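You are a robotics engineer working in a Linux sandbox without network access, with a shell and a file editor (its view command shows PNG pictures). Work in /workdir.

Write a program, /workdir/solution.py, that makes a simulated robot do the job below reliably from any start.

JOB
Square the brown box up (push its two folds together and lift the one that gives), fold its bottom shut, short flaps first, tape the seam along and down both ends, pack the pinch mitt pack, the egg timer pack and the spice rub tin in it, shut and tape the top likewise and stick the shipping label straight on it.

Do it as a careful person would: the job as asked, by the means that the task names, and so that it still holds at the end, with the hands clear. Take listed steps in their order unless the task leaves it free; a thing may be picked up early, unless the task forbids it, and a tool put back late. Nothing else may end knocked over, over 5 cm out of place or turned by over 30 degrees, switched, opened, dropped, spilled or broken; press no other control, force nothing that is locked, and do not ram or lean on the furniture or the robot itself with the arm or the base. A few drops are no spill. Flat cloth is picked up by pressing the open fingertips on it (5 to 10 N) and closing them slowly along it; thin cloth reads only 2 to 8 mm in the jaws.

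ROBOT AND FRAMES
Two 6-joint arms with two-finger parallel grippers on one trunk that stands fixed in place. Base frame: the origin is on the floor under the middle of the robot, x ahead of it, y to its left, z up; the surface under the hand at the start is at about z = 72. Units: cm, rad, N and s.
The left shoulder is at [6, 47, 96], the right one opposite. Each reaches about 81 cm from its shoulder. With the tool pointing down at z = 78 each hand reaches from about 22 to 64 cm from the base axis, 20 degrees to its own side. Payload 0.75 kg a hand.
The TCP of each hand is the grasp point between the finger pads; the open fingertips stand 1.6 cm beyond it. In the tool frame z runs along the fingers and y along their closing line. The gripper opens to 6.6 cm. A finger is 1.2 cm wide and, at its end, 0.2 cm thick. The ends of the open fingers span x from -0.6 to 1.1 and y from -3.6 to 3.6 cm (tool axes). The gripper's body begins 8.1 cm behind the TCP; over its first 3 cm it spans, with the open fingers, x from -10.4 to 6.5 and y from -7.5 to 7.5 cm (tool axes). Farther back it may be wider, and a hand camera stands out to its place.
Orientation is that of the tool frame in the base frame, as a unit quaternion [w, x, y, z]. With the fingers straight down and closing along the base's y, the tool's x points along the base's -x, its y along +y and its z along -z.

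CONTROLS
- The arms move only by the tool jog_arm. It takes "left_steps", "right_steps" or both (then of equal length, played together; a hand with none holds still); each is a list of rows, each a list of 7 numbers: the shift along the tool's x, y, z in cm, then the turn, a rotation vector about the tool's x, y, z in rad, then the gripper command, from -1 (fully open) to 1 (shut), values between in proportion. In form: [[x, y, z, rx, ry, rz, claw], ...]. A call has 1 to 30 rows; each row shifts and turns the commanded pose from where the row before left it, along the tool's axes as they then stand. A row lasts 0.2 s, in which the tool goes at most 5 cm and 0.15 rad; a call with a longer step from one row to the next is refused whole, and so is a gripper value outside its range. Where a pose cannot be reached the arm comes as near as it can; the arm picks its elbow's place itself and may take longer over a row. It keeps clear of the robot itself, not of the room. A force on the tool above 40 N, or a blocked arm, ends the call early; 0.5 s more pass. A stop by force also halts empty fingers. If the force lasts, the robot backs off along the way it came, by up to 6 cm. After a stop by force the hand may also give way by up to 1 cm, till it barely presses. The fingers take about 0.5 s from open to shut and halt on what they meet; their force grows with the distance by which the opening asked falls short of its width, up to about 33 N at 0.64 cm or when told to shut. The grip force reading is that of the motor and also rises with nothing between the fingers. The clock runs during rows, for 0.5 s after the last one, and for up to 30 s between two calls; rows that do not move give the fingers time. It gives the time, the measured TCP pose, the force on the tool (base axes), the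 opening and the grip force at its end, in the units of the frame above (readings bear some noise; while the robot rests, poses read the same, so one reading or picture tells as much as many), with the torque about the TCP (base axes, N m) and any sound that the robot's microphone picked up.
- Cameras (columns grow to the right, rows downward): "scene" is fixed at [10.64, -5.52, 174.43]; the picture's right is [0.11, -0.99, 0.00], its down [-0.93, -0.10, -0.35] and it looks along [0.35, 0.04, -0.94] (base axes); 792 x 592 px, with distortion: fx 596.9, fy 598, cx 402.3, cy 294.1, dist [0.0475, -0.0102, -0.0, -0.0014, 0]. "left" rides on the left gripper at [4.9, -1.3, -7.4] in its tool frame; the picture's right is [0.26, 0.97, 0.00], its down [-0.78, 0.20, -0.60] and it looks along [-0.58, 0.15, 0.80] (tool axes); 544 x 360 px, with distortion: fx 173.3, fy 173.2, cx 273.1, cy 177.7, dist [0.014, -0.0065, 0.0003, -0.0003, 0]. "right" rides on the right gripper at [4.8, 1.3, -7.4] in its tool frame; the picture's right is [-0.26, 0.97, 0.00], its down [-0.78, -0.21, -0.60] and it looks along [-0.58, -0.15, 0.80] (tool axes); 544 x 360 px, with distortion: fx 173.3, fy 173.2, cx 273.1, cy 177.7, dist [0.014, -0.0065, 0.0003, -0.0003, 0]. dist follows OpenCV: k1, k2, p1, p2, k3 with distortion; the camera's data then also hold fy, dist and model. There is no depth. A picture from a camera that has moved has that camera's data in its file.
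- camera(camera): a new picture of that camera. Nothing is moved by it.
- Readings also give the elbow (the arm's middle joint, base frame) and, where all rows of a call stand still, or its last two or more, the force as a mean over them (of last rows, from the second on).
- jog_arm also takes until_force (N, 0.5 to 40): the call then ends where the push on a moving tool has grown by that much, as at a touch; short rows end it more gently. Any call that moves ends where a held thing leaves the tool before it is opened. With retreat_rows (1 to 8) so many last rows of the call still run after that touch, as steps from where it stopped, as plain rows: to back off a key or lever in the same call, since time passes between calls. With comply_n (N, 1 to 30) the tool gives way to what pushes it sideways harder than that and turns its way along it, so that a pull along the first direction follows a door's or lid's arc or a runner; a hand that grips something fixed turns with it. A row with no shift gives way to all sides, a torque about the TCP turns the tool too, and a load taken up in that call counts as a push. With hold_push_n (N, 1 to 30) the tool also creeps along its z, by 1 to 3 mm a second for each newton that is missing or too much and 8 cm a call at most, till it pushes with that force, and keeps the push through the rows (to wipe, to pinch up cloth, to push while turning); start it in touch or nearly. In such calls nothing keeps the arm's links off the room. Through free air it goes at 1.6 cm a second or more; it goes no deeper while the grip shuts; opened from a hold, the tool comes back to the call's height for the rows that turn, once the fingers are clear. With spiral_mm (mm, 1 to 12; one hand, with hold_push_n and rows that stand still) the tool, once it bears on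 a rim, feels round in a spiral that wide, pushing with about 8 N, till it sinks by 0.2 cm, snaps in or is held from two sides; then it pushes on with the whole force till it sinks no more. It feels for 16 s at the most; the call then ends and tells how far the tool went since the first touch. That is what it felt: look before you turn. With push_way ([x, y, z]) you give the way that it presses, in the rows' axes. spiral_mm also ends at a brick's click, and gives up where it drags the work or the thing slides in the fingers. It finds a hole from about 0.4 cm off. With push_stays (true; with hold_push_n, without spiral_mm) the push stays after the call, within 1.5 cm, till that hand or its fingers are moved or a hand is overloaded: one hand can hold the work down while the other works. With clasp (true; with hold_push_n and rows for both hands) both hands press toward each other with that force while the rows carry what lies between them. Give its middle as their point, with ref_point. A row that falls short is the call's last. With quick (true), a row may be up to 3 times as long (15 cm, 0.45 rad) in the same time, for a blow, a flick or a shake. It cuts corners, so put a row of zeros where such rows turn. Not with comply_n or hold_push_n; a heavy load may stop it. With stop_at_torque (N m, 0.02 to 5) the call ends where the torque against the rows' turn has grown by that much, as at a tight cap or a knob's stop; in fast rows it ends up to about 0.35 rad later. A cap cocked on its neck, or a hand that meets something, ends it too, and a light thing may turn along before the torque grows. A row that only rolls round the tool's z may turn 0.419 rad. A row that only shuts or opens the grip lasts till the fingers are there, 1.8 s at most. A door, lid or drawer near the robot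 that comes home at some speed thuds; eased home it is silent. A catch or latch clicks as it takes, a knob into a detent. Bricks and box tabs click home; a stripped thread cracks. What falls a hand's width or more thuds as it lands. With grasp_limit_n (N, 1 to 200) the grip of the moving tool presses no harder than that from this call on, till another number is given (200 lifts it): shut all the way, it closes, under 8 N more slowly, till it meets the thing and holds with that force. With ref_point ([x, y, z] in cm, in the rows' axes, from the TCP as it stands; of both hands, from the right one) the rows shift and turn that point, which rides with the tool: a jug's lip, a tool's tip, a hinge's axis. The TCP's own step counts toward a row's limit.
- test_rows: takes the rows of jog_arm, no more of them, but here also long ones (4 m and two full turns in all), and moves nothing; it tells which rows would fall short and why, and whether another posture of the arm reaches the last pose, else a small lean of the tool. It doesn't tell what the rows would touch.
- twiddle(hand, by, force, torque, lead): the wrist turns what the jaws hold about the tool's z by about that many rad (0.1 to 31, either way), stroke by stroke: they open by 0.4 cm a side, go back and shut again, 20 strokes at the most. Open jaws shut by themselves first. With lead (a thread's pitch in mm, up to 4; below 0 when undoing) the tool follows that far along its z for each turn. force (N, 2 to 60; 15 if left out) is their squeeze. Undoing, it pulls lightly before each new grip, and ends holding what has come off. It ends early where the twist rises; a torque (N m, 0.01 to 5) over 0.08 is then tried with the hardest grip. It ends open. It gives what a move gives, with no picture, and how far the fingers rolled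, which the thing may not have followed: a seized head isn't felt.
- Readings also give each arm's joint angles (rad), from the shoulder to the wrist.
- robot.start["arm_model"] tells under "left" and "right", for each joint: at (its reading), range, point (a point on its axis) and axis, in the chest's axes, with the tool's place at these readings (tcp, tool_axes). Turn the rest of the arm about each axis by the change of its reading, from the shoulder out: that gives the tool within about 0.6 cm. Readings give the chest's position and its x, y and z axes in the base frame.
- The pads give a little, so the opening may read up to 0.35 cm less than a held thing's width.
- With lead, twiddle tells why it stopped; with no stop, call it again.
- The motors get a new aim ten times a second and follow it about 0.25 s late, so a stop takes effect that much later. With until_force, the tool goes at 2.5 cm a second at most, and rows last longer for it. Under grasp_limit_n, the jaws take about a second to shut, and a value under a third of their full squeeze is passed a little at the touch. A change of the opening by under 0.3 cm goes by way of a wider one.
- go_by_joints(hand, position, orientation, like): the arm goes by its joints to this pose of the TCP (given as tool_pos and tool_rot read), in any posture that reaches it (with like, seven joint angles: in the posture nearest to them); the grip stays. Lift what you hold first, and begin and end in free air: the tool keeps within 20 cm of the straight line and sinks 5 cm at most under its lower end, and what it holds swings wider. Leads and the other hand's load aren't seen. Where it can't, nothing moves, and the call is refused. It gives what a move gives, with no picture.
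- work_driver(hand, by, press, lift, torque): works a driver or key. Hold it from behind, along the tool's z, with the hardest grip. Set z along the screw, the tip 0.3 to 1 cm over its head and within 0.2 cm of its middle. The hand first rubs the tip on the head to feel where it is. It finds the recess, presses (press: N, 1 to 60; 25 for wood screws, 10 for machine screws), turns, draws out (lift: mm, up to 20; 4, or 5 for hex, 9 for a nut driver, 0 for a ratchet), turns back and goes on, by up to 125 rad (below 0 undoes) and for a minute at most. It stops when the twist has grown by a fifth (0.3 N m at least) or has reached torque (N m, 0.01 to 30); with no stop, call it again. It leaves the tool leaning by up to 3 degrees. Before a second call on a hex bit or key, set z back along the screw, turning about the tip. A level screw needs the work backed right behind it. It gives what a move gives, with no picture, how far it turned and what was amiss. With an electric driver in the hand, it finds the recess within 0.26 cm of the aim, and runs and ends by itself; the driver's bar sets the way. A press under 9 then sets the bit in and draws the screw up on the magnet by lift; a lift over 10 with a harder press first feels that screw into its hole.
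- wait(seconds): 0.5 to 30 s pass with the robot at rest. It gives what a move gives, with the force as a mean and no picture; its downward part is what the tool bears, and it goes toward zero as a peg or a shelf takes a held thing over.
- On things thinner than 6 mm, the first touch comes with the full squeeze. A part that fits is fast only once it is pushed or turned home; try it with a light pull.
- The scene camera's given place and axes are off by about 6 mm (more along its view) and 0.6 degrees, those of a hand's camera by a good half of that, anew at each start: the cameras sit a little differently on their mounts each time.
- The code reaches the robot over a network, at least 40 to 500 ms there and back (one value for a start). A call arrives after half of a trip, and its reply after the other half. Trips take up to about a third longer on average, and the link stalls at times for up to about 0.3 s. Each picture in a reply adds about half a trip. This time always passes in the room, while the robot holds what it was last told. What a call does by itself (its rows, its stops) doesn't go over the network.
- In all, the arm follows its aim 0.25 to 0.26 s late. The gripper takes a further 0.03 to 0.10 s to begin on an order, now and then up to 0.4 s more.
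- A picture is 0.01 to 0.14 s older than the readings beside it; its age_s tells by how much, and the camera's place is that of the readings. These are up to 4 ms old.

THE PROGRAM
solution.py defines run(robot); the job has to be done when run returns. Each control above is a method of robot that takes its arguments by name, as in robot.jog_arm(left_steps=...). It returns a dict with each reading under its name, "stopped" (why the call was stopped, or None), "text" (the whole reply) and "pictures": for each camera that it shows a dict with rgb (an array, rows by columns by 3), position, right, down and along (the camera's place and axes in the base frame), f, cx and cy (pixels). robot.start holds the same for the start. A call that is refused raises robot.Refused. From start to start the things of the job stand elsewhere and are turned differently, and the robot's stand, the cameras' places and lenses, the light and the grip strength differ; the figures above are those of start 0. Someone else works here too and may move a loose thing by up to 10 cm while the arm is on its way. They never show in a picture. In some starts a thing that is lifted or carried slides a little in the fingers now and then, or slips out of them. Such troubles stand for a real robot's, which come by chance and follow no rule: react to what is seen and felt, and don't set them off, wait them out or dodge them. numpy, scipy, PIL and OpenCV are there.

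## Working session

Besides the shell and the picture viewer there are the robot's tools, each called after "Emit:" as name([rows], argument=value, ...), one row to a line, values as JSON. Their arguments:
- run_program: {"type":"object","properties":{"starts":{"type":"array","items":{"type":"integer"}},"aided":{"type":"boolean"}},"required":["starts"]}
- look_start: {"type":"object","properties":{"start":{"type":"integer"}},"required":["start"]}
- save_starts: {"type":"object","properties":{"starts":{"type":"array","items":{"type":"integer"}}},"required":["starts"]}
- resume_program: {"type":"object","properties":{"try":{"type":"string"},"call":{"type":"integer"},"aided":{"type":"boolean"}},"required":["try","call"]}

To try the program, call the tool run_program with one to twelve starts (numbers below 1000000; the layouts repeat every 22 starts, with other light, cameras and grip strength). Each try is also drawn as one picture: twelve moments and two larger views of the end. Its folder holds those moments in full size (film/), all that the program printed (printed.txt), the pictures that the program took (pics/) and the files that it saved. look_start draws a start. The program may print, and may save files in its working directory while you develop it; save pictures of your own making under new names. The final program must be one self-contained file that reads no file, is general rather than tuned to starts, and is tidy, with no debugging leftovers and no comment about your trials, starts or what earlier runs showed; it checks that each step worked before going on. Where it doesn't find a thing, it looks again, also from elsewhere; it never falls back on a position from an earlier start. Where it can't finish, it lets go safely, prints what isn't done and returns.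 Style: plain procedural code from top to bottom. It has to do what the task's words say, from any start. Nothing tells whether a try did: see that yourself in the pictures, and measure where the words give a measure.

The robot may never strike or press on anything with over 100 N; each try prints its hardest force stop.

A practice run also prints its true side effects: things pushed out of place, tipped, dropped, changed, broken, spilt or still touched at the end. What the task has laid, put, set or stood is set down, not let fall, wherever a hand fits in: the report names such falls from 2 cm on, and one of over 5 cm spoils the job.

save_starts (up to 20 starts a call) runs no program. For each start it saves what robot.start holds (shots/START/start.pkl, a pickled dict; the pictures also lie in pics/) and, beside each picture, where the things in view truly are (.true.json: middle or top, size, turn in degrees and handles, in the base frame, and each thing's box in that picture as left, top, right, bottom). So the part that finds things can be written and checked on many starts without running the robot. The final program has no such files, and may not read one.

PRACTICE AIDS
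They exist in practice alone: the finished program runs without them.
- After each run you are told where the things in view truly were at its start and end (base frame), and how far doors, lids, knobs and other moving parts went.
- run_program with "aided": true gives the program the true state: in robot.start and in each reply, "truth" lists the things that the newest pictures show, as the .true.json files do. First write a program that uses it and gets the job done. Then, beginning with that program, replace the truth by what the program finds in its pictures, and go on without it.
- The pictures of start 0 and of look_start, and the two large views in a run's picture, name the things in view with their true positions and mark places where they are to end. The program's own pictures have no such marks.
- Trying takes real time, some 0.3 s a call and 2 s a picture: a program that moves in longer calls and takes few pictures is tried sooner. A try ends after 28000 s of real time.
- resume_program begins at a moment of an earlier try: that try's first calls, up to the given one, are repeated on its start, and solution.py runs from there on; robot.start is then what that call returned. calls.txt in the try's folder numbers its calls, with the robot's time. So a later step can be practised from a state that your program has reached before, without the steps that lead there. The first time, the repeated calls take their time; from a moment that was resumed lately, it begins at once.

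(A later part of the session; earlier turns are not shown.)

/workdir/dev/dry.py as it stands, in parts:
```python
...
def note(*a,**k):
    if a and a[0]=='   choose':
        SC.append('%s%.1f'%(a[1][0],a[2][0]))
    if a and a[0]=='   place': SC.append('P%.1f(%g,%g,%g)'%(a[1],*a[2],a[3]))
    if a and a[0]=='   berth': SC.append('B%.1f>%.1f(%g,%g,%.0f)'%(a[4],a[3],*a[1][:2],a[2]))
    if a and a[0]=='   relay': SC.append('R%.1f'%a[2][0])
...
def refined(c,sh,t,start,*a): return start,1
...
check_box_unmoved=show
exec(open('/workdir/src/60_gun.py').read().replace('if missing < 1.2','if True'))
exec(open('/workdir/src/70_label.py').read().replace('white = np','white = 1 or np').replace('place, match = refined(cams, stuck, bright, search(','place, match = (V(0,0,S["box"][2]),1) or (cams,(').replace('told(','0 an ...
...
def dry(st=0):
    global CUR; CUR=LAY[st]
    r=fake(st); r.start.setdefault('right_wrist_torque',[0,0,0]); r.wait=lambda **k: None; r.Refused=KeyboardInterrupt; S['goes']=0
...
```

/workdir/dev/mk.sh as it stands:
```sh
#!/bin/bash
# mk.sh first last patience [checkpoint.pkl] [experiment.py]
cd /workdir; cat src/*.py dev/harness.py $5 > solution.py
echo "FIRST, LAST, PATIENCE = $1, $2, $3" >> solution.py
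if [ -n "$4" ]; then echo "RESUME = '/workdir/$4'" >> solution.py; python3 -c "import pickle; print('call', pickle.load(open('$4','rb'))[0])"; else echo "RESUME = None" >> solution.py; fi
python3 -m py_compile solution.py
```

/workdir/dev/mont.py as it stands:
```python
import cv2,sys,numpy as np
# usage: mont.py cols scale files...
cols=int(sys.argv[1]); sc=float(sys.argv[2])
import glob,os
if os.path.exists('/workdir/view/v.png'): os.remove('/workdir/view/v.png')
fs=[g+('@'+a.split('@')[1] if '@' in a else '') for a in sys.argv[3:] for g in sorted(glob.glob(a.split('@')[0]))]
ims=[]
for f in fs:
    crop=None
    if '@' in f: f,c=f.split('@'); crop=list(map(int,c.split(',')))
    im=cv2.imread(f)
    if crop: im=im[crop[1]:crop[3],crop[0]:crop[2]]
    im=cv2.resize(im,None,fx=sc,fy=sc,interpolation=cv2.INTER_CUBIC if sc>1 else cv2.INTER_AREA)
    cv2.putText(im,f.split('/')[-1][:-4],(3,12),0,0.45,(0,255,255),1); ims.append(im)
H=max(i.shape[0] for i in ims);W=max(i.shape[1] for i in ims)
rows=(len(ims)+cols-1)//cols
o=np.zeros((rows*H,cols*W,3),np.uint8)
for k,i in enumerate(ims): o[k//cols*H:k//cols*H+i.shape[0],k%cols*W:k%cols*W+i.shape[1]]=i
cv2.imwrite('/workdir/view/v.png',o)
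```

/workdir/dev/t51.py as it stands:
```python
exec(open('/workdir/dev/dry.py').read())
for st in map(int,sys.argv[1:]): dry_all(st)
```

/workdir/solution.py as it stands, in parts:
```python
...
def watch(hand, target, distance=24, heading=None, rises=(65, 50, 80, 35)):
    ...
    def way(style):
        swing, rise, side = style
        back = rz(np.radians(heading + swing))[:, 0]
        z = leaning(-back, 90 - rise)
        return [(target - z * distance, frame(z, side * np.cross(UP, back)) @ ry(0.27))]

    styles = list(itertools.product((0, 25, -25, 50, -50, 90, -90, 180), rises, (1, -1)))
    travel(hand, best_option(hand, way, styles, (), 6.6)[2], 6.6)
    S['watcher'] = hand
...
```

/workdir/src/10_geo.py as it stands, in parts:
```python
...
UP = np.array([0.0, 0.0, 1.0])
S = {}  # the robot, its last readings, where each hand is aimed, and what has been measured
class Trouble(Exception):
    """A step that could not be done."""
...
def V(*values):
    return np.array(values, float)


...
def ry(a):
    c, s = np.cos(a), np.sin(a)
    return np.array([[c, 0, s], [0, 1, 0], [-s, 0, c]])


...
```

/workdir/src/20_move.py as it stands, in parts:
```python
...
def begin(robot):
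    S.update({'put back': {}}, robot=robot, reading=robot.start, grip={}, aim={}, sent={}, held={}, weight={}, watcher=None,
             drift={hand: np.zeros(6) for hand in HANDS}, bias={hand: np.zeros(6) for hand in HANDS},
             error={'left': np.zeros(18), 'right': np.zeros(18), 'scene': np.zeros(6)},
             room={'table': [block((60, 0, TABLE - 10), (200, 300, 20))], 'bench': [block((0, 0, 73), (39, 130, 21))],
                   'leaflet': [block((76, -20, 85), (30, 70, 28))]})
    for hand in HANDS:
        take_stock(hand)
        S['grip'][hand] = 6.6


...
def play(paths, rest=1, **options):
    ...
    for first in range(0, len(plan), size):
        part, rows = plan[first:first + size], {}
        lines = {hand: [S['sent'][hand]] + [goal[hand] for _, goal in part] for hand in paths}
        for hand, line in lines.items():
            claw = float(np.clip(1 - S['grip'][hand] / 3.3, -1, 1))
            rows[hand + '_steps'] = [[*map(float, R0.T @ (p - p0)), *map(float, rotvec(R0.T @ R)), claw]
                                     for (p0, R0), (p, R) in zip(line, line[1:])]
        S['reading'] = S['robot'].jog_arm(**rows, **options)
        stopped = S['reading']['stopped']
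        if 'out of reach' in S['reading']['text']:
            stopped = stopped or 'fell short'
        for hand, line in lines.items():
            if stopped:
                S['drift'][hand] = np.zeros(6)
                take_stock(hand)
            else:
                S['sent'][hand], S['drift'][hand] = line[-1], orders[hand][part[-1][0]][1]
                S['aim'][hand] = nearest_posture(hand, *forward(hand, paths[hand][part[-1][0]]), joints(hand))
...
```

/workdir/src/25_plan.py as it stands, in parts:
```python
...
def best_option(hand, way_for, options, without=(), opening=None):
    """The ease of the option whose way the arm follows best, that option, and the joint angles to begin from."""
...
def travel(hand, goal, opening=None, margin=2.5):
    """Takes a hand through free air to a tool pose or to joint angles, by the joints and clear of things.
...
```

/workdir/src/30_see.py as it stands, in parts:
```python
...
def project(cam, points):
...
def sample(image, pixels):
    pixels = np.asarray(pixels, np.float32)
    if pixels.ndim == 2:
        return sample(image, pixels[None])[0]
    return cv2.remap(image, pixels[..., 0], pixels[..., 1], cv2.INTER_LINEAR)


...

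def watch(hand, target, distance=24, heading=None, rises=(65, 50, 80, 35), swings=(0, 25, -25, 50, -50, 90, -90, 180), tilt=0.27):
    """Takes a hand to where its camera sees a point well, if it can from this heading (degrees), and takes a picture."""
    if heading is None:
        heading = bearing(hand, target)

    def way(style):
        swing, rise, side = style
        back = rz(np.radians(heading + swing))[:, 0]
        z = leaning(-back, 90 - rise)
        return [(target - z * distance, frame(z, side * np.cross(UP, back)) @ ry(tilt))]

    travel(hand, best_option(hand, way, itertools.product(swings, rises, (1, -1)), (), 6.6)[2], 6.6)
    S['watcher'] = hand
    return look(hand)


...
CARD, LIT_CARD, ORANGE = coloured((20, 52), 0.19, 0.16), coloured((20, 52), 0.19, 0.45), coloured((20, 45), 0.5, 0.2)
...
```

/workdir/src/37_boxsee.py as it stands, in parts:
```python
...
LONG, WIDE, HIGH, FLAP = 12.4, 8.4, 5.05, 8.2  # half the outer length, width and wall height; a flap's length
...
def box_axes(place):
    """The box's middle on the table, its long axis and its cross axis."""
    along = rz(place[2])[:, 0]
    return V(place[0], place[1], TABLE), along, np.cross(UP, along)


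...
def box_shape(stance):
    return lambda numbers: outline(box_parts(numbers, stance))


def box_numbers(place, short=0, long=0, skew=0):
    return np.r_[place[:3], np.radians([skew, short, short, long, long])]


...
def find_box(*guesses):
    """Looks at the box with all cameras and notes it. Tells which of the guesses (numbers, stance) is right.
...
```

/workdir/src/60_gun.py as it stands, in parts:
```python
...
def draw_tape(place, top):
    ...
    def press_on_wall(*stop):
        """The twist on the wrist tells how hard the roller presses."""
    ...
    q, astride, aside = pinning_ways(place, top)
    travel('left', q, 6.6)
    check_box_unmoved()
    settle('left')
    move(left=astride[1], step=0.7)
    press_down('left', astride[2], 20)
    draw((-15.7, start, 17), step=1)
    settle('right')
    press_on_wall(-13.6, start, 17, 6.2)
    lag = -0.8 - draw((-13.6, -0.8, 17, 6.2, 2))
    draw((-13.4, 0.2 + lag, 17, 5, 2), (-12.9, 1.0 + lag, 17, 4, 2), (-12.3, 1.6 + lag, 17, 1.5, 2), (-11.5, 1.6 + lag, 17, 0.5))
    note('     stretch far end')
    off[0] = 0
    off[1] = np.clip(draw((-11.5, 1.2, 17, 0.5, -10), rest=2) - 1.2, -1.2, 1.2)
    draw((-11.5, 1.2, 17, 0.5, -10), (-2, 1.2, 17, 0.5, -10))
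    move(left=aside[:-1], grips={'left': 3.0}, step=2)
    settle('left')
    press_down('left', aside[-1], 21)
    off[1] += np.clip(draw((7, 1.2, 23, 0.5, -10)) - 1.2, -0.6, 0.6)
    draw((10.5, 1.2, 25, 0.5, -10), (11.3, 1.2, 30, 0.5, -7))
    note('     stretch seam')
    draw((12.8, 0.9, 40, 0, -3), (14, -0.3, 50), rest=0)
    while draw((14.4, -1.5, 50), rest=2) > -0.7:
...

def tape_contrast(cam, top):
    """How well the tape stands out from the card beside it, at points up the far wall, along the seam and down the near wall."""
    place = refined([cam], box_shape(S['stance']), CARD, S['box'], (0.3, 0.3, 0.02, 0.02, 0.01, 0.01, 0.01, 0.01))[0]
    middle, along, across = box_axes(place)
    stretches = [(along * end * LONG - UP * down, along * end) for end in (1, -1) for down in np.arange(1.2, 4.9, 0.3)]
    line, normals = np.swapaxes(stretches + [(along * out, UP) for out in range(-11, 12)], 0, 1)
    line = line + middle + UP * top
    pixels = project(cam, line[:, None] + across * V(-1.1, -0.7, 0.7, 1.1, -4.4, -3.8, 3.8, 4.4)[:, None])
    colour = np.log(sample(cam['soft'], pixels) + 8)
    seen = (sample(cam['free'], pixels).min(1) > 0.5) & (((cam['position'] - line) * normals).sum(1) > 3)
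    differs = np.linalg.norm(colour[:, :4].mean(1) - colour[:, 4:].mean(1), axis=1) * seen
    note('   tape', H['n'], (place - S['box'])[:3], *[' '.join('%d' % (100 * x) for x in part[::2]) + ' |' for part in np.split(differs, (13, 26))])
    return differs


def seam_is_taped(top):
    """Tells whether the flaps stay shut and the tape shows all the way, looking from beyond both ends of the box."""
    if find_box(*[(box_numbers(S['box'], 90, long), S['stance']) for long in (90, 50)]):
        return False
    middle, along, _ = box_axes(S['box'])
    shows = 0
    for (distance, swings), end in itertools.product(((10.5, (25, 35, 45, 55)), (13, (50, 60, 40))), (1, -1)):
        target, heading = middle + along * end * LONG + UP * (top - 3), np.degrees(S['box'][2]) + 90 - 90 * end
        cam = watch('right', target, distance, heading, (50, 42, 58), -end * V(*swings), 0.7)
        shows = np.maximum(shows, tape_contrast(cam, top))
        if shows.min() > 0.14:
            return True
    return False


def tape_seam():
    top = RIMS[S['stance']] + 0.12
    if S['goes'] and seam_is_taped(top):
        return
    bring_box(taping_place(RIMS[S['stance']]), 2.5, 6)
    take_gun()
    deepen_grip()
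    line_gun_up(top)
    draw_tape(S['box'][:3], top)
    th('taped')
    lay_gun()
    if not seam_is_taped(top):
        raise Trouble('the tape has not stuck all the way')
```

```bash
cd /workdir && grep -n -i "rip\b\|rips\|heard" runs/085_start45/solution.py 2>/dev/null | grep -v grip | head -20; cat dev/near.py; python3 dev/near.py 084 085 | cut -c1-200
```

```text
296:        S['rips'] += sum(line.count('rip') for line in S['reading']['text'].splitlines() if line.startswith('heard'))
1855:    """Grips the gun's handle where it lies and rolls it upright."""
2006:    Returns the stretches where it was heard coming off the roll.
2042:    def listen(stretch, rips):
2043:        note('     stretch', stretch, S['rips'])
2044:        if S['rips'] >= rips:
2046:        S['rips'] = 0
2057:    S['rips'] = 0
import re,glob,sys,pickle,numpy as np
def nums(s): return np.array([float(x) for x in re.findall(r'-?\d+\.?\d*',s)])
for d in sorted(f for r in sys.argv[1:] for f in glob.glob('runs/%s_start*/log.txt'%r)):
    t=open(d).read()
    for blk in re.split(r'(?m)^=== ',t):
        if 'stretch seam' not in blk or '# taped' not in blk: continue
        head=blk.split('\n')[0].split()
        err=nums(re.search(r'gun slip .*ERR (.*)',blk)[1]); 
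        n=int(re.search(r'# taped \[(\d+)\]',blk)[1])
        pic,T,rd,e,S=pickle.load(open(d[:-7]+'%04d_scene.pkl'%n,'rb'))
        b=S['box']; al=np.array([np.cos(b[2]),np.sin(b[2])]); ac=np.array([-al[1],al[0]])
        w=T.get('brown box')
        if not w or len(err)<3: continue
        yaw=np.radians((w['yaw']+90)%180-90); c=np.array(w['centre'][:2]); a2=np.array([np.cos(yaw),np.sin(yaw)]); c2=np.array([-a2[1],a2[0]])
        c=c+c2*8.2*np.sign((b[:2]-c)@c2)
        for nm in ('left wall','right wall'):
            x=T.get('brown box '+nm)
            if x and (np.array(x['centre'][:2])-b[:2])@al<0: near=np.array(x['centre'][:2]); break
        else: near=c-a2*12.2
        lat=(near-b[:2])@ac; slid=12.2+(near-b[:2])@al
        far=blk.split('stretch far')[0].split('press left')[-1]
        fo=[]
        for l in far.split('\n'):
            m=re.search(r'^\[-13.6.*roller a (\S+) z (\S+) y (\S+) F \[(.*?)\] T (\S+) (\S+)',l)
            if m: fo.append('z%.1f y%.1f'%(float(m[2]),float(m[3])+err[2]))
            elif 'heard' in l: fo.append(''.join(x[0].upper() for x in re.findall('rip|snap',l)))
        part=blk.split('stretch seam')[1].split('# taped')[0]
        out=[]
        for l in part.split('\n')[1:]:
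            m=re.search(r'^\[13.6\s+(\S+)\s+(\S+).*roller a (\S+) z (\S+) y (\S+) F \[(.*?)\] T (\S+) (\S+)',l)
            if m and not m[2].startswith('34'): out.append('z%.1f y%.1f'%(float(m[4]),float(m[5])+err[2]-lat))
            elif 'heard' in l: out.append(''.join(x[0].upper() for x in re.findall('rip|snap',l)))
        print(d.split('/')[1].replace('_start',':'),head[0],'FAR',' '.join(fo),'| NEAR',' '.join(out),'| lat %.1f slid %.1f turn %.1f'%(lat,slid,np.degrees(yaw-b[2])),'eu %.1f'%err[0])
084:110 6 FAR z-5.0 y0.1 R z-0.6 y0.6 R | NEAR R z-0.5 y0.4 R z-5.2 y0.4 S | lat -0.4 slid 0.4 turn 0.4 eu 0.1
084:110 15 FAR z-5.1 y0.1 z-5.1 y0.0 z-5.1 y-0.1 R z-0.7 y0.6 R | NEAR R z-0.8 y-0.0 RSR z-5.4 y-0.1 S | lat 0.0 slid 0.5 turn 0.3 eu -0.1
084:111 6 FAR z-5.0 y0.0 RR z-0.9 y0.3 R | NEAR R z0.1 y0.6 R z-4.9 y0.5 S | lat -0.3 slid 0.2 turn -0.5 eu 0.1
084:112 6 FAR R z-5.4 y-0.6 R z-1.0 y-0.0 R | NEAR R z-0.4 y0.9 z-0.8 y1.0 R z-5.8 y0.8 S | lat -1.2 slid 0.5 turn 1.2 eu 0.3
084:112 15 FAR R z-4.8 y0.1 RR z-0.2 y1.7 | NEAR R z-0.8 y0.1 z-1.1 y0.4 RSR z-6.3 y0.0 S | lat -0.3 slid 0.5 turn -0.0 eu 0.8
084:114 6 FAR z-5.4 y-0.5 RR z-1.2 y0.2 R | NEAR R z-0.3 y0.1 R z-5.3 y-0.0 S | lat -0.1 slid -0.5 turn 1.6 eu 0.2
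084:31 6 FAR z-5.1 y0.5 R z-0.6 y1.0 R | NEAR R z0.0 y1.0 R z-5.1 y0.7 S | lat 0.1 slid -0.2 turn 0.9 eu 0.3
084:36 6 FAR z-5.3 y-1.5 R z-1.1 y-1.0 | NEAR R z-0.3 y0.7 R z-5.4 y0.5 S | lat -1.8 slid 0.0 turn -0.8 eu -0.0
084:36 6 FAR z-5.2 y-1.3 RR z-0.9 y-1.0 R | NEAR R z-0.1 y1.2 R z-5.1 y1.0 S | lat -2.1 slid -0.1 turn -0.2 eu -0.0
084:36 15 FAR R z-4.8 y-1.1 R z-0.5 y-0.9 R | NEAR R z-0.2 y-0.4 RSR z-5.5 y-0.8 S | lat -0.8 slid -0.0 turn -0.8 eu -0.0
084:40 6 FAR z-5.5 y0.3 RR z-0.8 y0.8 R | NEAR R z-0.6 y0.4 R z-5.7 y0.1 S | lat 0.3 slid 0.1 turn 1.6 eu 0.3
084:40 15 FAR R z-5.3 y0.2 R z-1.1 y0.6 R | NEAR R z-0.7 y0.4 RSR z-5.8 y0.2 S | lat 0.2 slid 0.1 turn -0.1 eu 0.3
084:42 6 FAR z-5.0 y-0.1 R z-1.1 y0.0 | NEAR R z-0.5 y0.0 R z-5.5 y-0.0 S | lat -0.2 slid -0.3 turn 0.9 eu -0.2
084:42 6 FAR z-5.3 y-0.6 R z-1.1 y-0.0 | NEAR R z-0.4 y0.9 R z-5.2 y0.9 S | lat -0.8 slid 0.3 turn -0.3 eu -0.2
085:45 6 FAR z-5.3 y-0.2 RR z-0.8 y0.2 R | NEAR R z0.1 y1.6 R z-5.1 y1.3 S | lat -0.8 slid -0.5 turn 0.5 eu -0.0
085:45 15 FAR R z-4.9 y0.3 R z-0.8 y0.7 R | NEAR R z-0.1 y0.6 RSR z-5.3 y0.3 S | lat 0.1 slid -0.5 turn -0.2 eu 0.1
085:48 6 FAR z-5.4 y0.3 RR z-1.0 y1.0 | NEAR R z-0.4 y0.2 R z-5.2 y0.2 S | lat 0.7 slid 0.0 turn 1.1 eu -0.3
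085:48 15 FAR z-4.8 y0.5 RR z-0.3 y1.1 R | NEAR R z-0.5 y0.3 RSR z-5.6 y-0.1 S | lat 0.6 slid 0.0 turn 0.0 eu 0.1
085:49 6 FAR z-5.4 y-0.3 RR z-1.0 y0.3 R | NEAR R z0.1 y0.6 R z-4.7 y0.4 S | lat -0.5 slid -0.4 turn 1.2 eu 0.1
085:49 15 FAR R z-5.2 y-0.4 SRR z-1.0 y0.2 R | NEAR R z-0.1 y-0.1 z-0.2 y0.1 z-5.3 y-0.5 S | lat 0.1 slid -0.3 turn 0.6 eu 0.2
085:52 6 FAR z-5.2 y-0.8 RR z-0.8 y-0.2 R | NEAR R z-0.2 y1.0 R z-5.2 y0.7 S | lat -1.3 slid -0.1 turn 1.3 eu 0.4
085:52 15 FAR R z-4.9 y-0.6 RR z-0.1 y0.2 | NEAR R z-0.8 y0.1 RSR z-5.9 y-0.3 S | lat -0.5 slid 0.1 turn 0.3 eu 0.3
085:53 6 FAR z-5.3 y-0.1 RR z-1.0 y0.4 R | NEAR R z-0.0 y0.8 R z-5.5 y0.7 S | lat -0.5 slid 0.5 turn 0.5 eu 0.1
085:53 15 FAR z-5.2 y0.1 RR z-1.0 y0.5 | NEAR R z-0.3 y0.7 RSR z-5.3 y0.4 S | lat 0.0 slid 0.5 turn -0.1 eu -0.1
085:55 6 FAR z-5.2 y-0.6 RR z-1.0 y-0.1 R | NEAR R z-0.1 y1.0 z-0.3 y1.1 R z-5.3 y1.1 S | lat -1.2 slid -0.1 turn 0.9 eu 0.6
085:55 15 FAR R z-5.0 y0.3 RR z-0.3 y0.8 | NEAR R z-0.9 y0.3 z-0.9 y0.5 RSR z-6.2 y0.2 S | lat -0.1 slid -0.0 turn -0.1 eu 0.2
085:59 6 FAR z-5.2 y-0.1 R z-0.9 y0.4 R | NEAR R z-0.6 y1.1 z-0.9 y1.3 R z-5.9 y1.1 S | lat -0.9 slid 0.3 turn 0.9 eu 0.3
085:59 15 FAR R z-5.2 y0.4 R z-0.9 y0.9 | NEAR R z-0.8 y0.2 RSR z-5.9 y-0.2 S | lat 0.1 slid 0.3 turn -0.3 eu -0.1
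085:63 6 FAR z-4.9 y0.2 RR z0.0 y1.1 | NEAR R z-0.5 y1.1 z-0.6 y1.2 R z-5.7 y1.0 S | lat -0.7 slid 0.2 turn 1.5 eu 0.4
085:63 15 FAR z-5.2 y0.3 RR z-1.0 y0.7 | NEAR R z-0.7 y0.5 RSR z-5.9 y0.2 S | lat 0.0 slid 0.2 turn 0.2 eu 0.1
085:64 6 FAR z-5.4 y-1.1 R z-1.1 y-0.6 R | NEAR R z-0.3 y-0.5 R z-5.3 y-0.5 S | lat 0.1 slid -0.1 turn 0.4 eu -0.0
085:64 15 FAR R z-5.1 y-0.5 R z-0.9 y-0.1 R | NEAR R z-0.2 y-0.4 z-0.4 y-0.4 z-5.5 y-0.9 S | lat -0.0 slid -0.1 turn 0.0 eu -0.1
085:65 6 FAR z-5.2 y0.5 RR z-0.9 y0.8 R | NEAR R z0.1 y0.0 z0.0 y0.2 R z-5.2 y-0.0 S | lat 0.8 slid -0.2 turn 0.9 eu -0.1
085:65 15 FAR z-5.1 y0.7 RSR z-0.9 y1.1 | NEAR z-0.1 y0.5 z-5.2 y0.2 | lat 0.5 slid -0.0 turn 0.7 eu -0.3
085:65 15 FAR z-5.0 y0.5 R z-1.1 y1.0 | NEAR R z-0.6 y0.2 RSR z-5.5 y-0.1 S | lat 0.4 slid -0.7 turn -2.2 eu -0.2
```

```bash
cd /workdir && ls shots/1/pics | head; python3 dev/mont.py 2 0.8 shots/1/pics/000_scene.png shots/7/pics/000_scene.png shots/0/pics/000_scene.png shots/3/pics/000_scene.png
```

```text
000_left.json
000_left.png
000_left.true.json
000_right.json
000_right.png
000_right.true.json
000_scene.json
000_scene.png
000_scene.true.json
```

View /workdir/view/v.png

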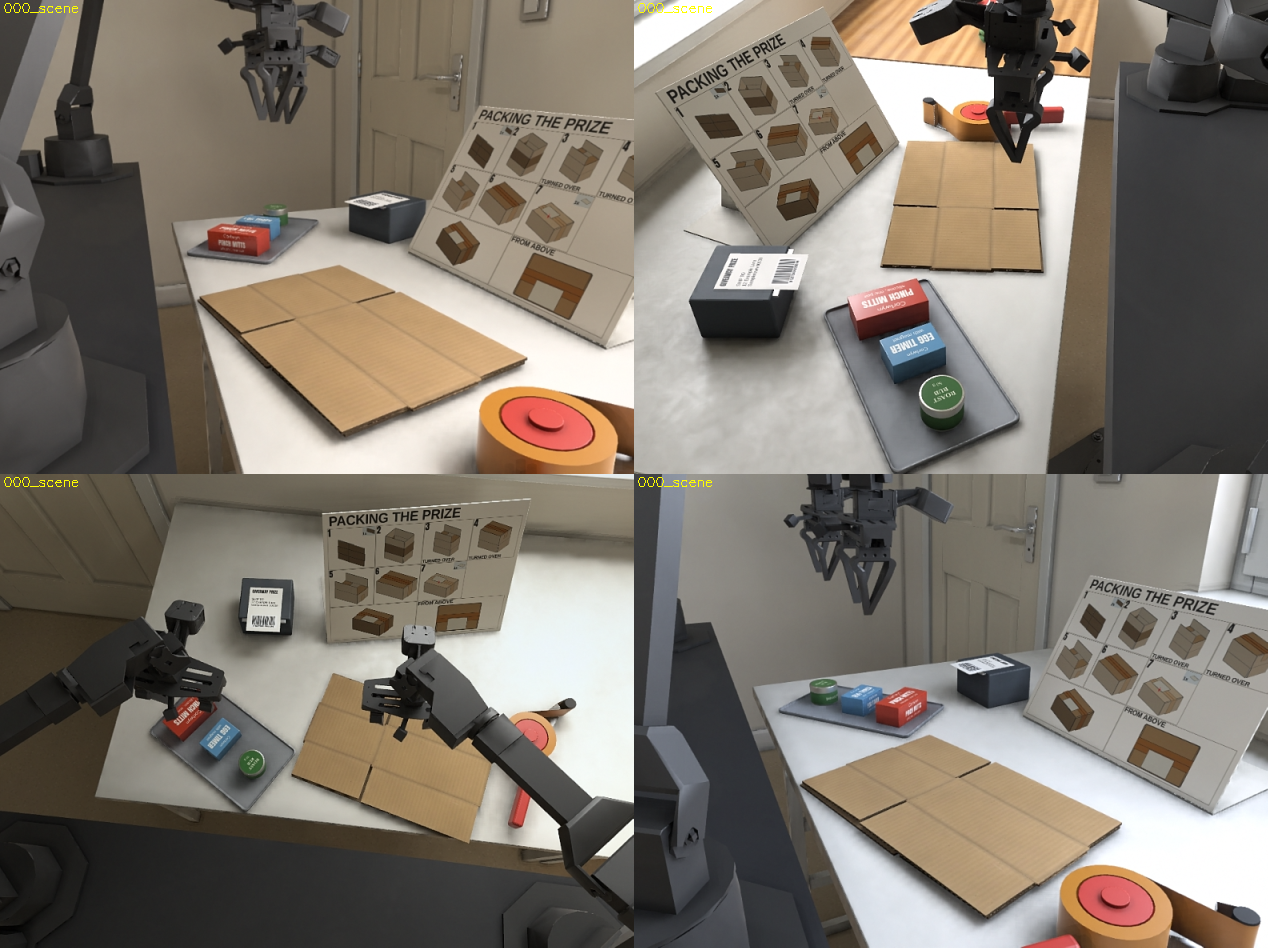

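```bash
cd /workdir && python3 - <<'E'
import re
p='src/30_see.py'; s=open(p).read()
s=s.replace("""def watch(hand, target, distance=24, heading=None, rises=(65, 50, 80, 35), swings=(0, 25, -25, 50, -50, 90, -90, 180), tilt=0.27):""",
"""def watch(hand, target, distance=24, heading=None, rises=(65, 50, 80, 35), sides=(1, -1)):""")
s=s.replace("""@ ry(tilt))]

    travel(hand, best_option(hand, way, itertools.product(swings, rises, (1, -1)), (), 6.6)[2], 6.6)""",
"""@ ry(0.27))]

    styles = itertools.product((0, 25, -25, 50, -50, 90, -90, 180), rises, sides)
    travel(hand, best_option(hand, way, styles, (), 6.6)[2], 6.6)""")
open(p,'w').write(s)
p='src/60_gun.py'; s=open(p).read()
a=s.index('def tape_contrast'); b=s.index('def tape_seam')
s=s[:a]+'''def tape_contrast(cam, top):
    """How well the tape stands out from the card beside it, at points down the near wall and along the seam."""
    place = refined([cam], box_shape(S['stance']), CARD, S['box'], (0.3, 0.3, 0.02, 0.02, 0.01, 0.01, 0.01, 0.01))[0]
    middle, along, across = box_axes(place)
    stretches = [(-along * LONG - UP * down, -along) for down in np.arange(1.2, 4.9, 0.3)]
    line, normals = np.swapaxes(stretches + [(along * out, UP) for out in range(-11, 12)], 0, 1)
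    line = line + middle + UP * top
    pixels = project(cam, line[:, None] + across * V(-1.1, -0.7, 0.7, 1.1, -4.4, -3.8, 3.8, 4.4)[:, None])
    colour = np.log(sample(cam['soft'], pixels) + 8)
    seen = (sample(cam['free'], pixels).min(1) > 0.5) & (((cam['position'] - line) * normals).sum(1) > 3)
    differs = np.linalg.norm(colour[:, :4].mean(1) - colour[:, 4:].mean(1), axis=1) * seen
    note('   tape', H['n'], (place - S['box'])[:3], *[' '.join('%d' % (100 * x) for x in part[::2]) + ' |' for part in np.split(differs, [13])])
    return differs


def seam_is_taped(top):
    """Tells whether the flaps stay shut and the tape shows along the seam and down the near end."""
    if find_box(*[(box_numbers(S['box'], 90, long), S['stance']) for long in (90, 50)]):
        return False
    middle, along, _ = box_axes(S['box'])
    shows = 0
    for near, distance, heading, rise in ((LONG, 11, 195, 48), (2, 16, 200, 70), (LONG, 11, 230, 45), (0, 16, 260, 55)):
        cam = watch('right', middle - along * near + UP * top, distance, np.degrees(S['box'][2]) + heading, (rise, rise + 10), [-1])
        shows = np.maximum(shows, tape_contrast(cam, top))
        if shows.min() > 0.14 and not H.get('all views', 1):
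            return True
    return shows.min() > 0.14


'''+s[b:]
s=s.replace("""    press_on_wall(-13.6, start, 17, 6.2)
""","""    S['heard'] = ''
    press_on_wall(-13.6, start, 17, 6.2)
""")
s=s.replace("""    note('     stretch far end')
""","""    note('     stretch far end')
    if 'rip' not in S['heard']:
        raise Trouble('no tape came off the roll on the far end')
""")
open(p,'w').write(s)
p='src/20_move.py'; s=open(p).read()
s=s.replace("""        stopped = S['reading']['stopped']
        if 'out of reach'""","""        S['heard'] += ''.join(line for line in S['reading']['text'].splitlines() if line.startswith('heard'))
        stopped = S['reading']['stopped']
        if 'out of reach'""")
s=s.replace("weight={}, watcher=None,","weight={}, watcher=None, heard='',")
open(p,'w').write(s)
p='dev/dry.py'; s=open(p).read()
s=s.replace(""".replace('if missing < 1.2','if True'))""",""".replace('if missing < 1.2','if True').replace("if 'rip' not in","if 0 and 'rip' not in"))""")
open(p,'w').write(s)
E
python3 dev/t51.py 0 20 | cut -c1-1200; grep -n "heard" runs/085_start45/log.txt | head -5
```

```text
0 6s 2:B-0.0>0.8(40,-10,-90) | 3:P1.0(38,-11,-88) | 5:P1.0(39.5,-14,3) | 6:P1.0(39.5,-14,3) V(20,-17,99 x-162 z27) V(32,-16,105 x-157 z5) V(22,-21,98 x-127 z30) V(38,-23,104 x-97 z20) | 7:P1.3(40,-14,0) | 8:P1.2(37,-14,0) | 9:P1.2(38,-24,0) | 11:R0.5 | 12:R0.6 | 13:P1.0(38,-15,-88) | 14:P0.9(40.5,-14,3) | 15:P0.9(40.5,-14,3) V(21,-17,91 x-162 z27) V(33,-16,98 x-157 z5) V(24,-20,92 x-127 z20) V(39,-23,96 x-97 z20)
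20 15s 2:B-0.8>0.6(34,-21,-90) l0.3 B-3.1>0.7(34,-21,-90) l0.5 | 3:P0.7(35,-20,-82) | 5:P1.0(39.5,-17,3) | 6:P1.0(39.5,-17,3) r0.5 V(20,-20,99 x-162 z27) V(32,-19,105 x-157 z5) V(22,-24,98 x-127 z30) V(38,-26,104 x-97 z20) | 7:P1.0(40,-17,0) | 8:P0.7(37,-20,6) l0.4 | 9:P1.2(38,-32,0) | 10:R0.5 R0.2 | 11:R0.3 R0.3 | 13:P0.6(35,-20,-82) | 14:P0.8(40.5,-17,3) | 15:P0.8(40.5,-17,3) r0.5 V(21,-20,91 x-162 z27) V(33,-19,98 x-157 z5) V(24,-23,92 x-127 z20) V(39,-26,96 x-97 z20)
30:   call 73 ['heard: thud']
132:   call 299 ['heard: rip, rip']
134:   call 300 ['heard: rip']
138:   call 302 ['heard: rip, rip']
141:   call 305 ['heard: rip, rip, rip']
```

```bash
cd /workdir && dev/dryall | grep -c '!!'; grep '!!' /tmp/a.txt /tmp/b.txt | cut -c1-100; wc -l /tmp/a.txt /tmp/b.txt; dev/mk.sh 0 17 5
```

```text
0
  11 /tmp/a.txt
  11 /tmp/b.txt
  22 total
```

Emit:
run_program(starts=[83,70,71,86,66,68,69,72,73,76,78,79], aided=true)

```text
start 83: the program ran to its end; ended at 1598 s after 777 calls; force stops 0; side effects: none; picture: runs/086_start83/film.png
truly, at the start (base frame, cm): brown box middle [38.9, -15.8, 72.2], turned -63.0 degrees; pinch mitt pack middle [35.0, 11.3, 74.4], turned -95.0 degrees; brown box inside top [35.0, -17.8, 80.3], turned -63.0 degrees; egg timer pack middle [44.0, 11.1, 74.2], turned -91.0 degrees; spice rub tin middle [53.2, 10.9, 74.4], turned -91.0 degrees; shipping label middle [66.2, 19.0, 79.5], turned -119.0 degrees; brown box left wall middle [37.2, -12.2, 72.8], turned to 2.0 degrees (shut 90.0, open 0.0); brown box left bottom flap middle [29.3, -16.2, 72.8], turned to 0.0 degrees (shut 90.0, open 0.0); brown box front bottom flap middle [30.8, -19.9, 72.2], turned to 0.0 degrees (shut 90.0, open 0.0); brown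 box left top flap middle [45.0, -8.3, 72.8], turned to 0.0 degrees (shut 90.0, open 0.0); brown box front top flap middle [47.1, -11.7, 72.2], turned to 0.0 degrees (shut 90.0, open 0.0); prize tray middle [44.0, 11.1, 72.4], turned -91.0 degrees; brown box back wall middle [46.1, -30.1, 73.1], turned to 178.0 degrees (shut 90.0, open 0.0); brown box back bottom flap middle [37.9, -34.2, 73.1], turned to 0.0 degrees (shut 90.0, open 0.0); brown box back top flap middle [54.3, -26.1, 73.1], turned to 0.0 degrees (shut 90.0, open 0.0); brown box right bottom flap middle [40.1, -37.6, 72.5], turned to -0.0 degrees (shut 90.0, open 0.0)
truly, at the end (base frame, cm): brown box middle [41.4, -22.5, 77.2], turned -179.0 degrees; shipping label middle [40.8, -10.5, 82.5], turned -89.0 degrees; brown box front top flap middle [41.3, -18.4, 82.3], turned to 90.0 degrees (shut 90.0, open 0.0); brown box right top flap middle [33.0, -14.5, 81.9], turned to 90.0 degrees (shut 90.0, open 0.0); brown box right wall middle [29.0, -14.6, 77.2], turned to 89.8 degrees (shut 90.0, open 0.0); brown box back top flap middle [41.0, -10.2, 82.3], turned to 90.3 degrees (shut 90.0, open 0.0); brown box front bottom flap middle [41.3, -18.4, 72.2], turned to 90.0 degrees (shut 90.0, open 0.0); red tape gun middle [41.8, -53.2, 74.9], turned -6.0 degrees; brown box back wall middle [40.9, -6.1, 77.2], turned to 90.2 degrees (shut 90.0, open 0.0); brown box left wall middle [53.3, -14.0, 77.2], turned to 89.8 degrees (shut 90.0, open 0.0); prize tray middle [44.0, 11.1, 72.4], turned -91.0 degrees
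truly, parts that move: brown box left wall turns from 90 (shut) to 0 (open) degrees: 2 at the start, 2 to 135 on the way, 89.8 at the end; brown box left bottom flap turns from 90 (shut) to 0 (open) degrees: 0 at the start, 0 to 136.4 on the way, 89.7 at the end; brown box front bottom flap turns from 90 (shut) to 0 (open) degrees: 0 at the start, -0.3 to 90.3 on the way, 90 at the end; brown box left top flap turns from 90 (shut) to 0 (open) degrees: 0 at the start, 0 to 136.9 on the way, 90 at the end; brown box front top flap turns from 90 (shut) to 0 (open) degrees: 0 at the start, -1.5 to 90.3 on the way, 90 at the end; brown box back wall turns from 90 (shut) to 0 (open) degrees: 178 at the start, 45 to 178 on the way, 90.2 at the end; brown box back bottom flap turns from 90 (shut) to 0 (open) degrees: 0 at the start, -6.3 to 90.3 on the way, 90 at the end; brown box back top flap turns from 90 (shut) to 0 (open) degrees: 0 at the start, -1.1 to 90.3 on the way, 90.3 at the end
Trouble: a move was stopped: stopped in row 7 (right hand): the held thing left the tool; the commanded pose is now the measured one
The box is packed, taped and labelled.

start 70: the program ran to its end; ended at 349 s after 153 calls; force stops 3, the hardest at 41 N; side effects: none; picture: runs/086_start70/film.png
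truly, at the start (base frame, cm): brown box middle [37.0, -8.9, 72.2], turned -95.0 degrees; pinch mitt pack middle [42.4, 15.2, 74.4], turned 18.0 degrees; brown box inside top [32.6, -8.5, 80.3], turned -95.0 degrees; egg timer pack middle [39.2, 23.6, 74.2], turned 21.0 degrees; spice rub tin middle [35.8, 32.2, 74.4], turned 21.0 degrees; shipping label middle [65.6, 20.1, 79.5], turned -74.0 degrees; brown box left wall middle [37.4, -4.9, 72.8], turned to 2.0 degrees (shut 90.0, open 0.0); brown box left bottom flap middle [28.7, -4.1, 72.8], turned to 0.0 degrees (shut 90.0, open 0.0); brown box front bottom flap middle [27.9, -8.1, 72.2], turned to 0.0 degrees (shut 90.0, open 0.0); brown box left top flap middle [46.1, -5.7, 72.8], turned to 0.0 degrees (shut 90.0, open 0.0); prize tray middle [39.2, 23.6, 72.4], turned 21.0 degrees; brown box front top flap middle [46.1, -9.8, 72.2], turned to 0.0 degrees (shut 90.0, open 0.0); brown box back wall middle [35.5, -24.9, 73.1], turned to 178.0 degrees (shut 90.0, open 0.0); brown box back bottom flap middle [26.4, -24.0, 73.1], turned to 0.0 degrees (shut 90.0, open 0.0); brown box back top flap middle [44.6, -25.7, 73.1], turned to 0.0 degrees (shut 90.0, open 0.0); brown box right wall middle [35.2, -28.9, 72.5], turned to 2.0 degrees (shut 90.0, open 0.0)
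truly, at the end (base frame, cm): brown box middle [37.4, -9.1, 72.2], turned -91.0 degrees; pinch mitt pack middle [43.9, 13.7, 74.4], turned 21.0 degrees; brown box inside top [32.9, -9.1, 80.3], turned -91.0 degrees; egg timer pack middle [39.5, 23.3, 74.2], turned 21.0 degrees; spice rub tin middle [36.1, 31.8, 74.4], turned 21.0 degrees; shipping label middle [65.6, 20.1, 79.5], turned -74.0 degrees; brown box right bottom flap middle [28.3, -29.0, 72.5], turned to -0.0 degrees (shut 90.0, open 0.0); brown box back bottom flap middle [28.0, -25.0, 73.1], turned to 0.0 degrees (shut 90.0, open 0.0); brown box right wall middle [37.0, -29.2, 72.5], turned to 2.0 degrees (shut 90.0, open 0.0); brown box back wall middle [37.1, -25.1, 73.1], turned to 178.0 degrees (shut 90.0, open 0.0); prize tray middle [39.5, 23.3, 72.4], turned 21.0 degrees; red tape gun middle [44.5, -45.2, 74.9], turned 1.0 degrees; brown box right top flap middle [45.8, -29.3, 72.5], turned to -0.0 degrees (shut 90.0, open 0.0); brown box back top flap middle [46.2, -25.3, 73.1], turned to 0.0 degrees (shut 90.0, open 0.0); brown box front bottom flap middle [28.3, -9.0, 72.2], turned to 0.1 degrees (shut 90.0, open 0.0); brown box left bottom flap middle [28.7, -5.0, 72.8], turned to 0.0 degrees (shut 90.0, open 0.0)
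truly, parts that move: brown box left wall turns from 90 (shut) to 0 (open) degrees: 2 at the start, 2 to 2 on the way, 2 at the end; brown box left bottom flap turns from 90 (shut) to 0 (open) degrees: 0 at the start, 0 to 0 on the way, 0 at the end; brown box front bottom flap turns from 90 (shut) to 0 (open) degrees: 0 at the start, 0 to 0.1 on the way, 0.1 at the end; brown box left top flap turns from 90 (shut) to 0 (open) degrees: 0 at the start, 0 to 0 on the way, 0 at the end; brown box front top flap turns from 90 (shut) to 0 (open) degrees: 0 at the start, 0 to 0.1 on the way, 0.1 at the end; brown box back wall turns from 90 (shut) to 0 (open) degrees: 178 at the start, 178 to 178 on the way, 178 at the end; brown box back bottom flap turns from 90 (shut) to 0 (open) degrees: 0 at the start, 0 to 0 on the way, 0 at the end; brown box back top flap turns from 90 (shut) to 0 (open) degrees: 0 at the start, 0 to 0 on the way, 0 at the end
Trouble: a move was stopped: stopped in row 3 (left hand): the force on the tool passed its limit at 40 N (the readings are from after the stop); the commanded pose is now the measured one
Trouble: a move was stopped: stopped in row 3 (left hand): the force on the tool passed its limit at 40 N (the readings are from after the stop); the commanded pose is now the measured one
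Trouble: a move was stopped: stopped in row 2 (left hand): the force on the tool passed its limit at 41 N (the readings are from after the stop); the commanded pose is now the measured one
Not done: square the box up; stand the box upside down; fold the short bottom flaps; fold the long bottom flaps; tape the bottom; turn the box on its end; stand the box upright; make room for packing; pack the spice rub tin; pack the egg timer pack; pack the pinch mitt pack; fold the short top flaps; fold the long top flaps; tape the top; peel the label off; stick the label on

start 71: the program ran to its end; ended at 1893 s after 846 calls; force stops 0; side effects: none; picture: runs/086_start71/film.png
truly, at the start (base frame, cm): brown box middle [39.8, -8.2, 72.2], turned -87.0 degrees; pinch mitt pack middle [47.1, 19.1, 74.4], turned 32.0 degrees; brown box inside top [35.3, -8.4, 80.3], turned -87.0 degrees; egg timer pack middle [41.8, 26.4, 74.2], turned 36.0 degrees; spice rub tin middle [36.4, 33.8, 74.4], turned 36.0 degrees; shipping label middle [63.7, 25.6, 79.5], turned -73.0 degrees; prize tray middle [41.8, 26.4, 72.4], turned 36.0 degrees; label feeder middle [66.2, 26.4, 75.7], turned -73.0 degrees; brown box left bottom flap middle [30.8, -4.6, 72.8], turned to 0.0 degrees (shut 90.0, open 0.0); brown box front bottom flap middle [30.6, -8.7, 72.2], turned to 0.0 degrees (shut 90.0, open 0.0); brown box left wall middle [39.5, -4.1, 72.8], turned to 2.0 degrees (shut 90.0, open 0.0); brown box back bottom flap middle [31.5, -24.6, 73.1], turned to 0.0 degrees (shut 90.0, open 0.0); brown box left top flap middle [48.3, -3.7, 72.8], turned to 0.0 degrees (shut 90.0, open 0.0); brown box front top flap middle [48.9, -7.6, 72.2], turned to 0.0 degrees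 (shut 90.0, open 0.0); brown box back wall middle [40.7, -24.1, 73.1], turned to 178.0 degrees (shut 90.0, open 0.0); brown box back top flap middle [49.8, -23.6, 73.1], turned to 0.0 degrees (shut 90.0, open 0.0)
truly, at the end (base frame, cm): brown box middle [41.1, -21.4, 77.2], turned -178.0 degrees; shipping label middle [40.7, -17.2, 82.5], turned -87.0 degrees; brown box front top flap middle [41.0, -17.3, 82.3], turned to 90.3 degrees (shut 90.0, open 0.0); brown box right top flap middle [32.7, -13.5, 81.9], turned to 90.0 degrees (shut 90.0, open 0.0); brown box right wall middle [28.6, -13.6, 77.2], turned to 89.9 degrees (shut 90.0, open 0.0); prize tray middle [41.8, 26.4, 72.4], turned 36.0 degrees; red tape gun middle [44.6, -43.9, 74.9], turned 2.0 degrees; brown box back top flap middle [40.7, -9.1, 82.3], turned to 90.1 degrees (shut 90.0, open 0.0); brown box back wall middle [40.5, -5.0, 77.2], turned to 90.1 degrees (shut 90.0, open 0.0); brown box left wall middle [53.0, -12.8, 77.2], turned to 89.9 degrees (shut 90.0, open 0.0); brown box back bottom flap middle [40.7, -9.1, 72.2], turned to 90.0 degrees (shut 90.0, open 0.0)
truly, parts that move: brown box left bottom flap turns from 90 (shut) to 0 (open) degrees: 0 at the start, 0 to 136.3 on the way, 89.7 at the end; brown box front bottom flap turns from 90 (shut) to 0 (open) degrees: 0 at the start, 0 to 90.3 on the way, 90 at the end; brown box left wall turns from 90 (shut) to 0 (open) degrees: 2 at the start, 2 to 135 on the way, 89.9 at the end; brown box back bottom flap turns from 90 (shut) to 0 (open) degrees: 0 at the start, -8.7 to 90.3 on the way, 90 at the end; brown box left top flap turns from 90 (shut) to 0 (open) degrees: 0 at the start, 0 to 135.8 on the way, 90 at the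 end; brown box front top flap turns from 90 (shut) to 0 (open) degrees: 0 at the start, -1.5 to 90.3 on the way, 90.3 at the end; brown box back wall turns from 90 (shut) to 0 (open) degrees: 178 at the start, 45 to 178 on the way, 90.1 at the end; brown box back top flap turns from 90 (shut) to 0 (open) degrees: 0 at the start, -1.6 to 90.3 on the way, 90.1 at the end
Trouble: the right hand has no way to do the next step
The box is packed, taped and labelled.

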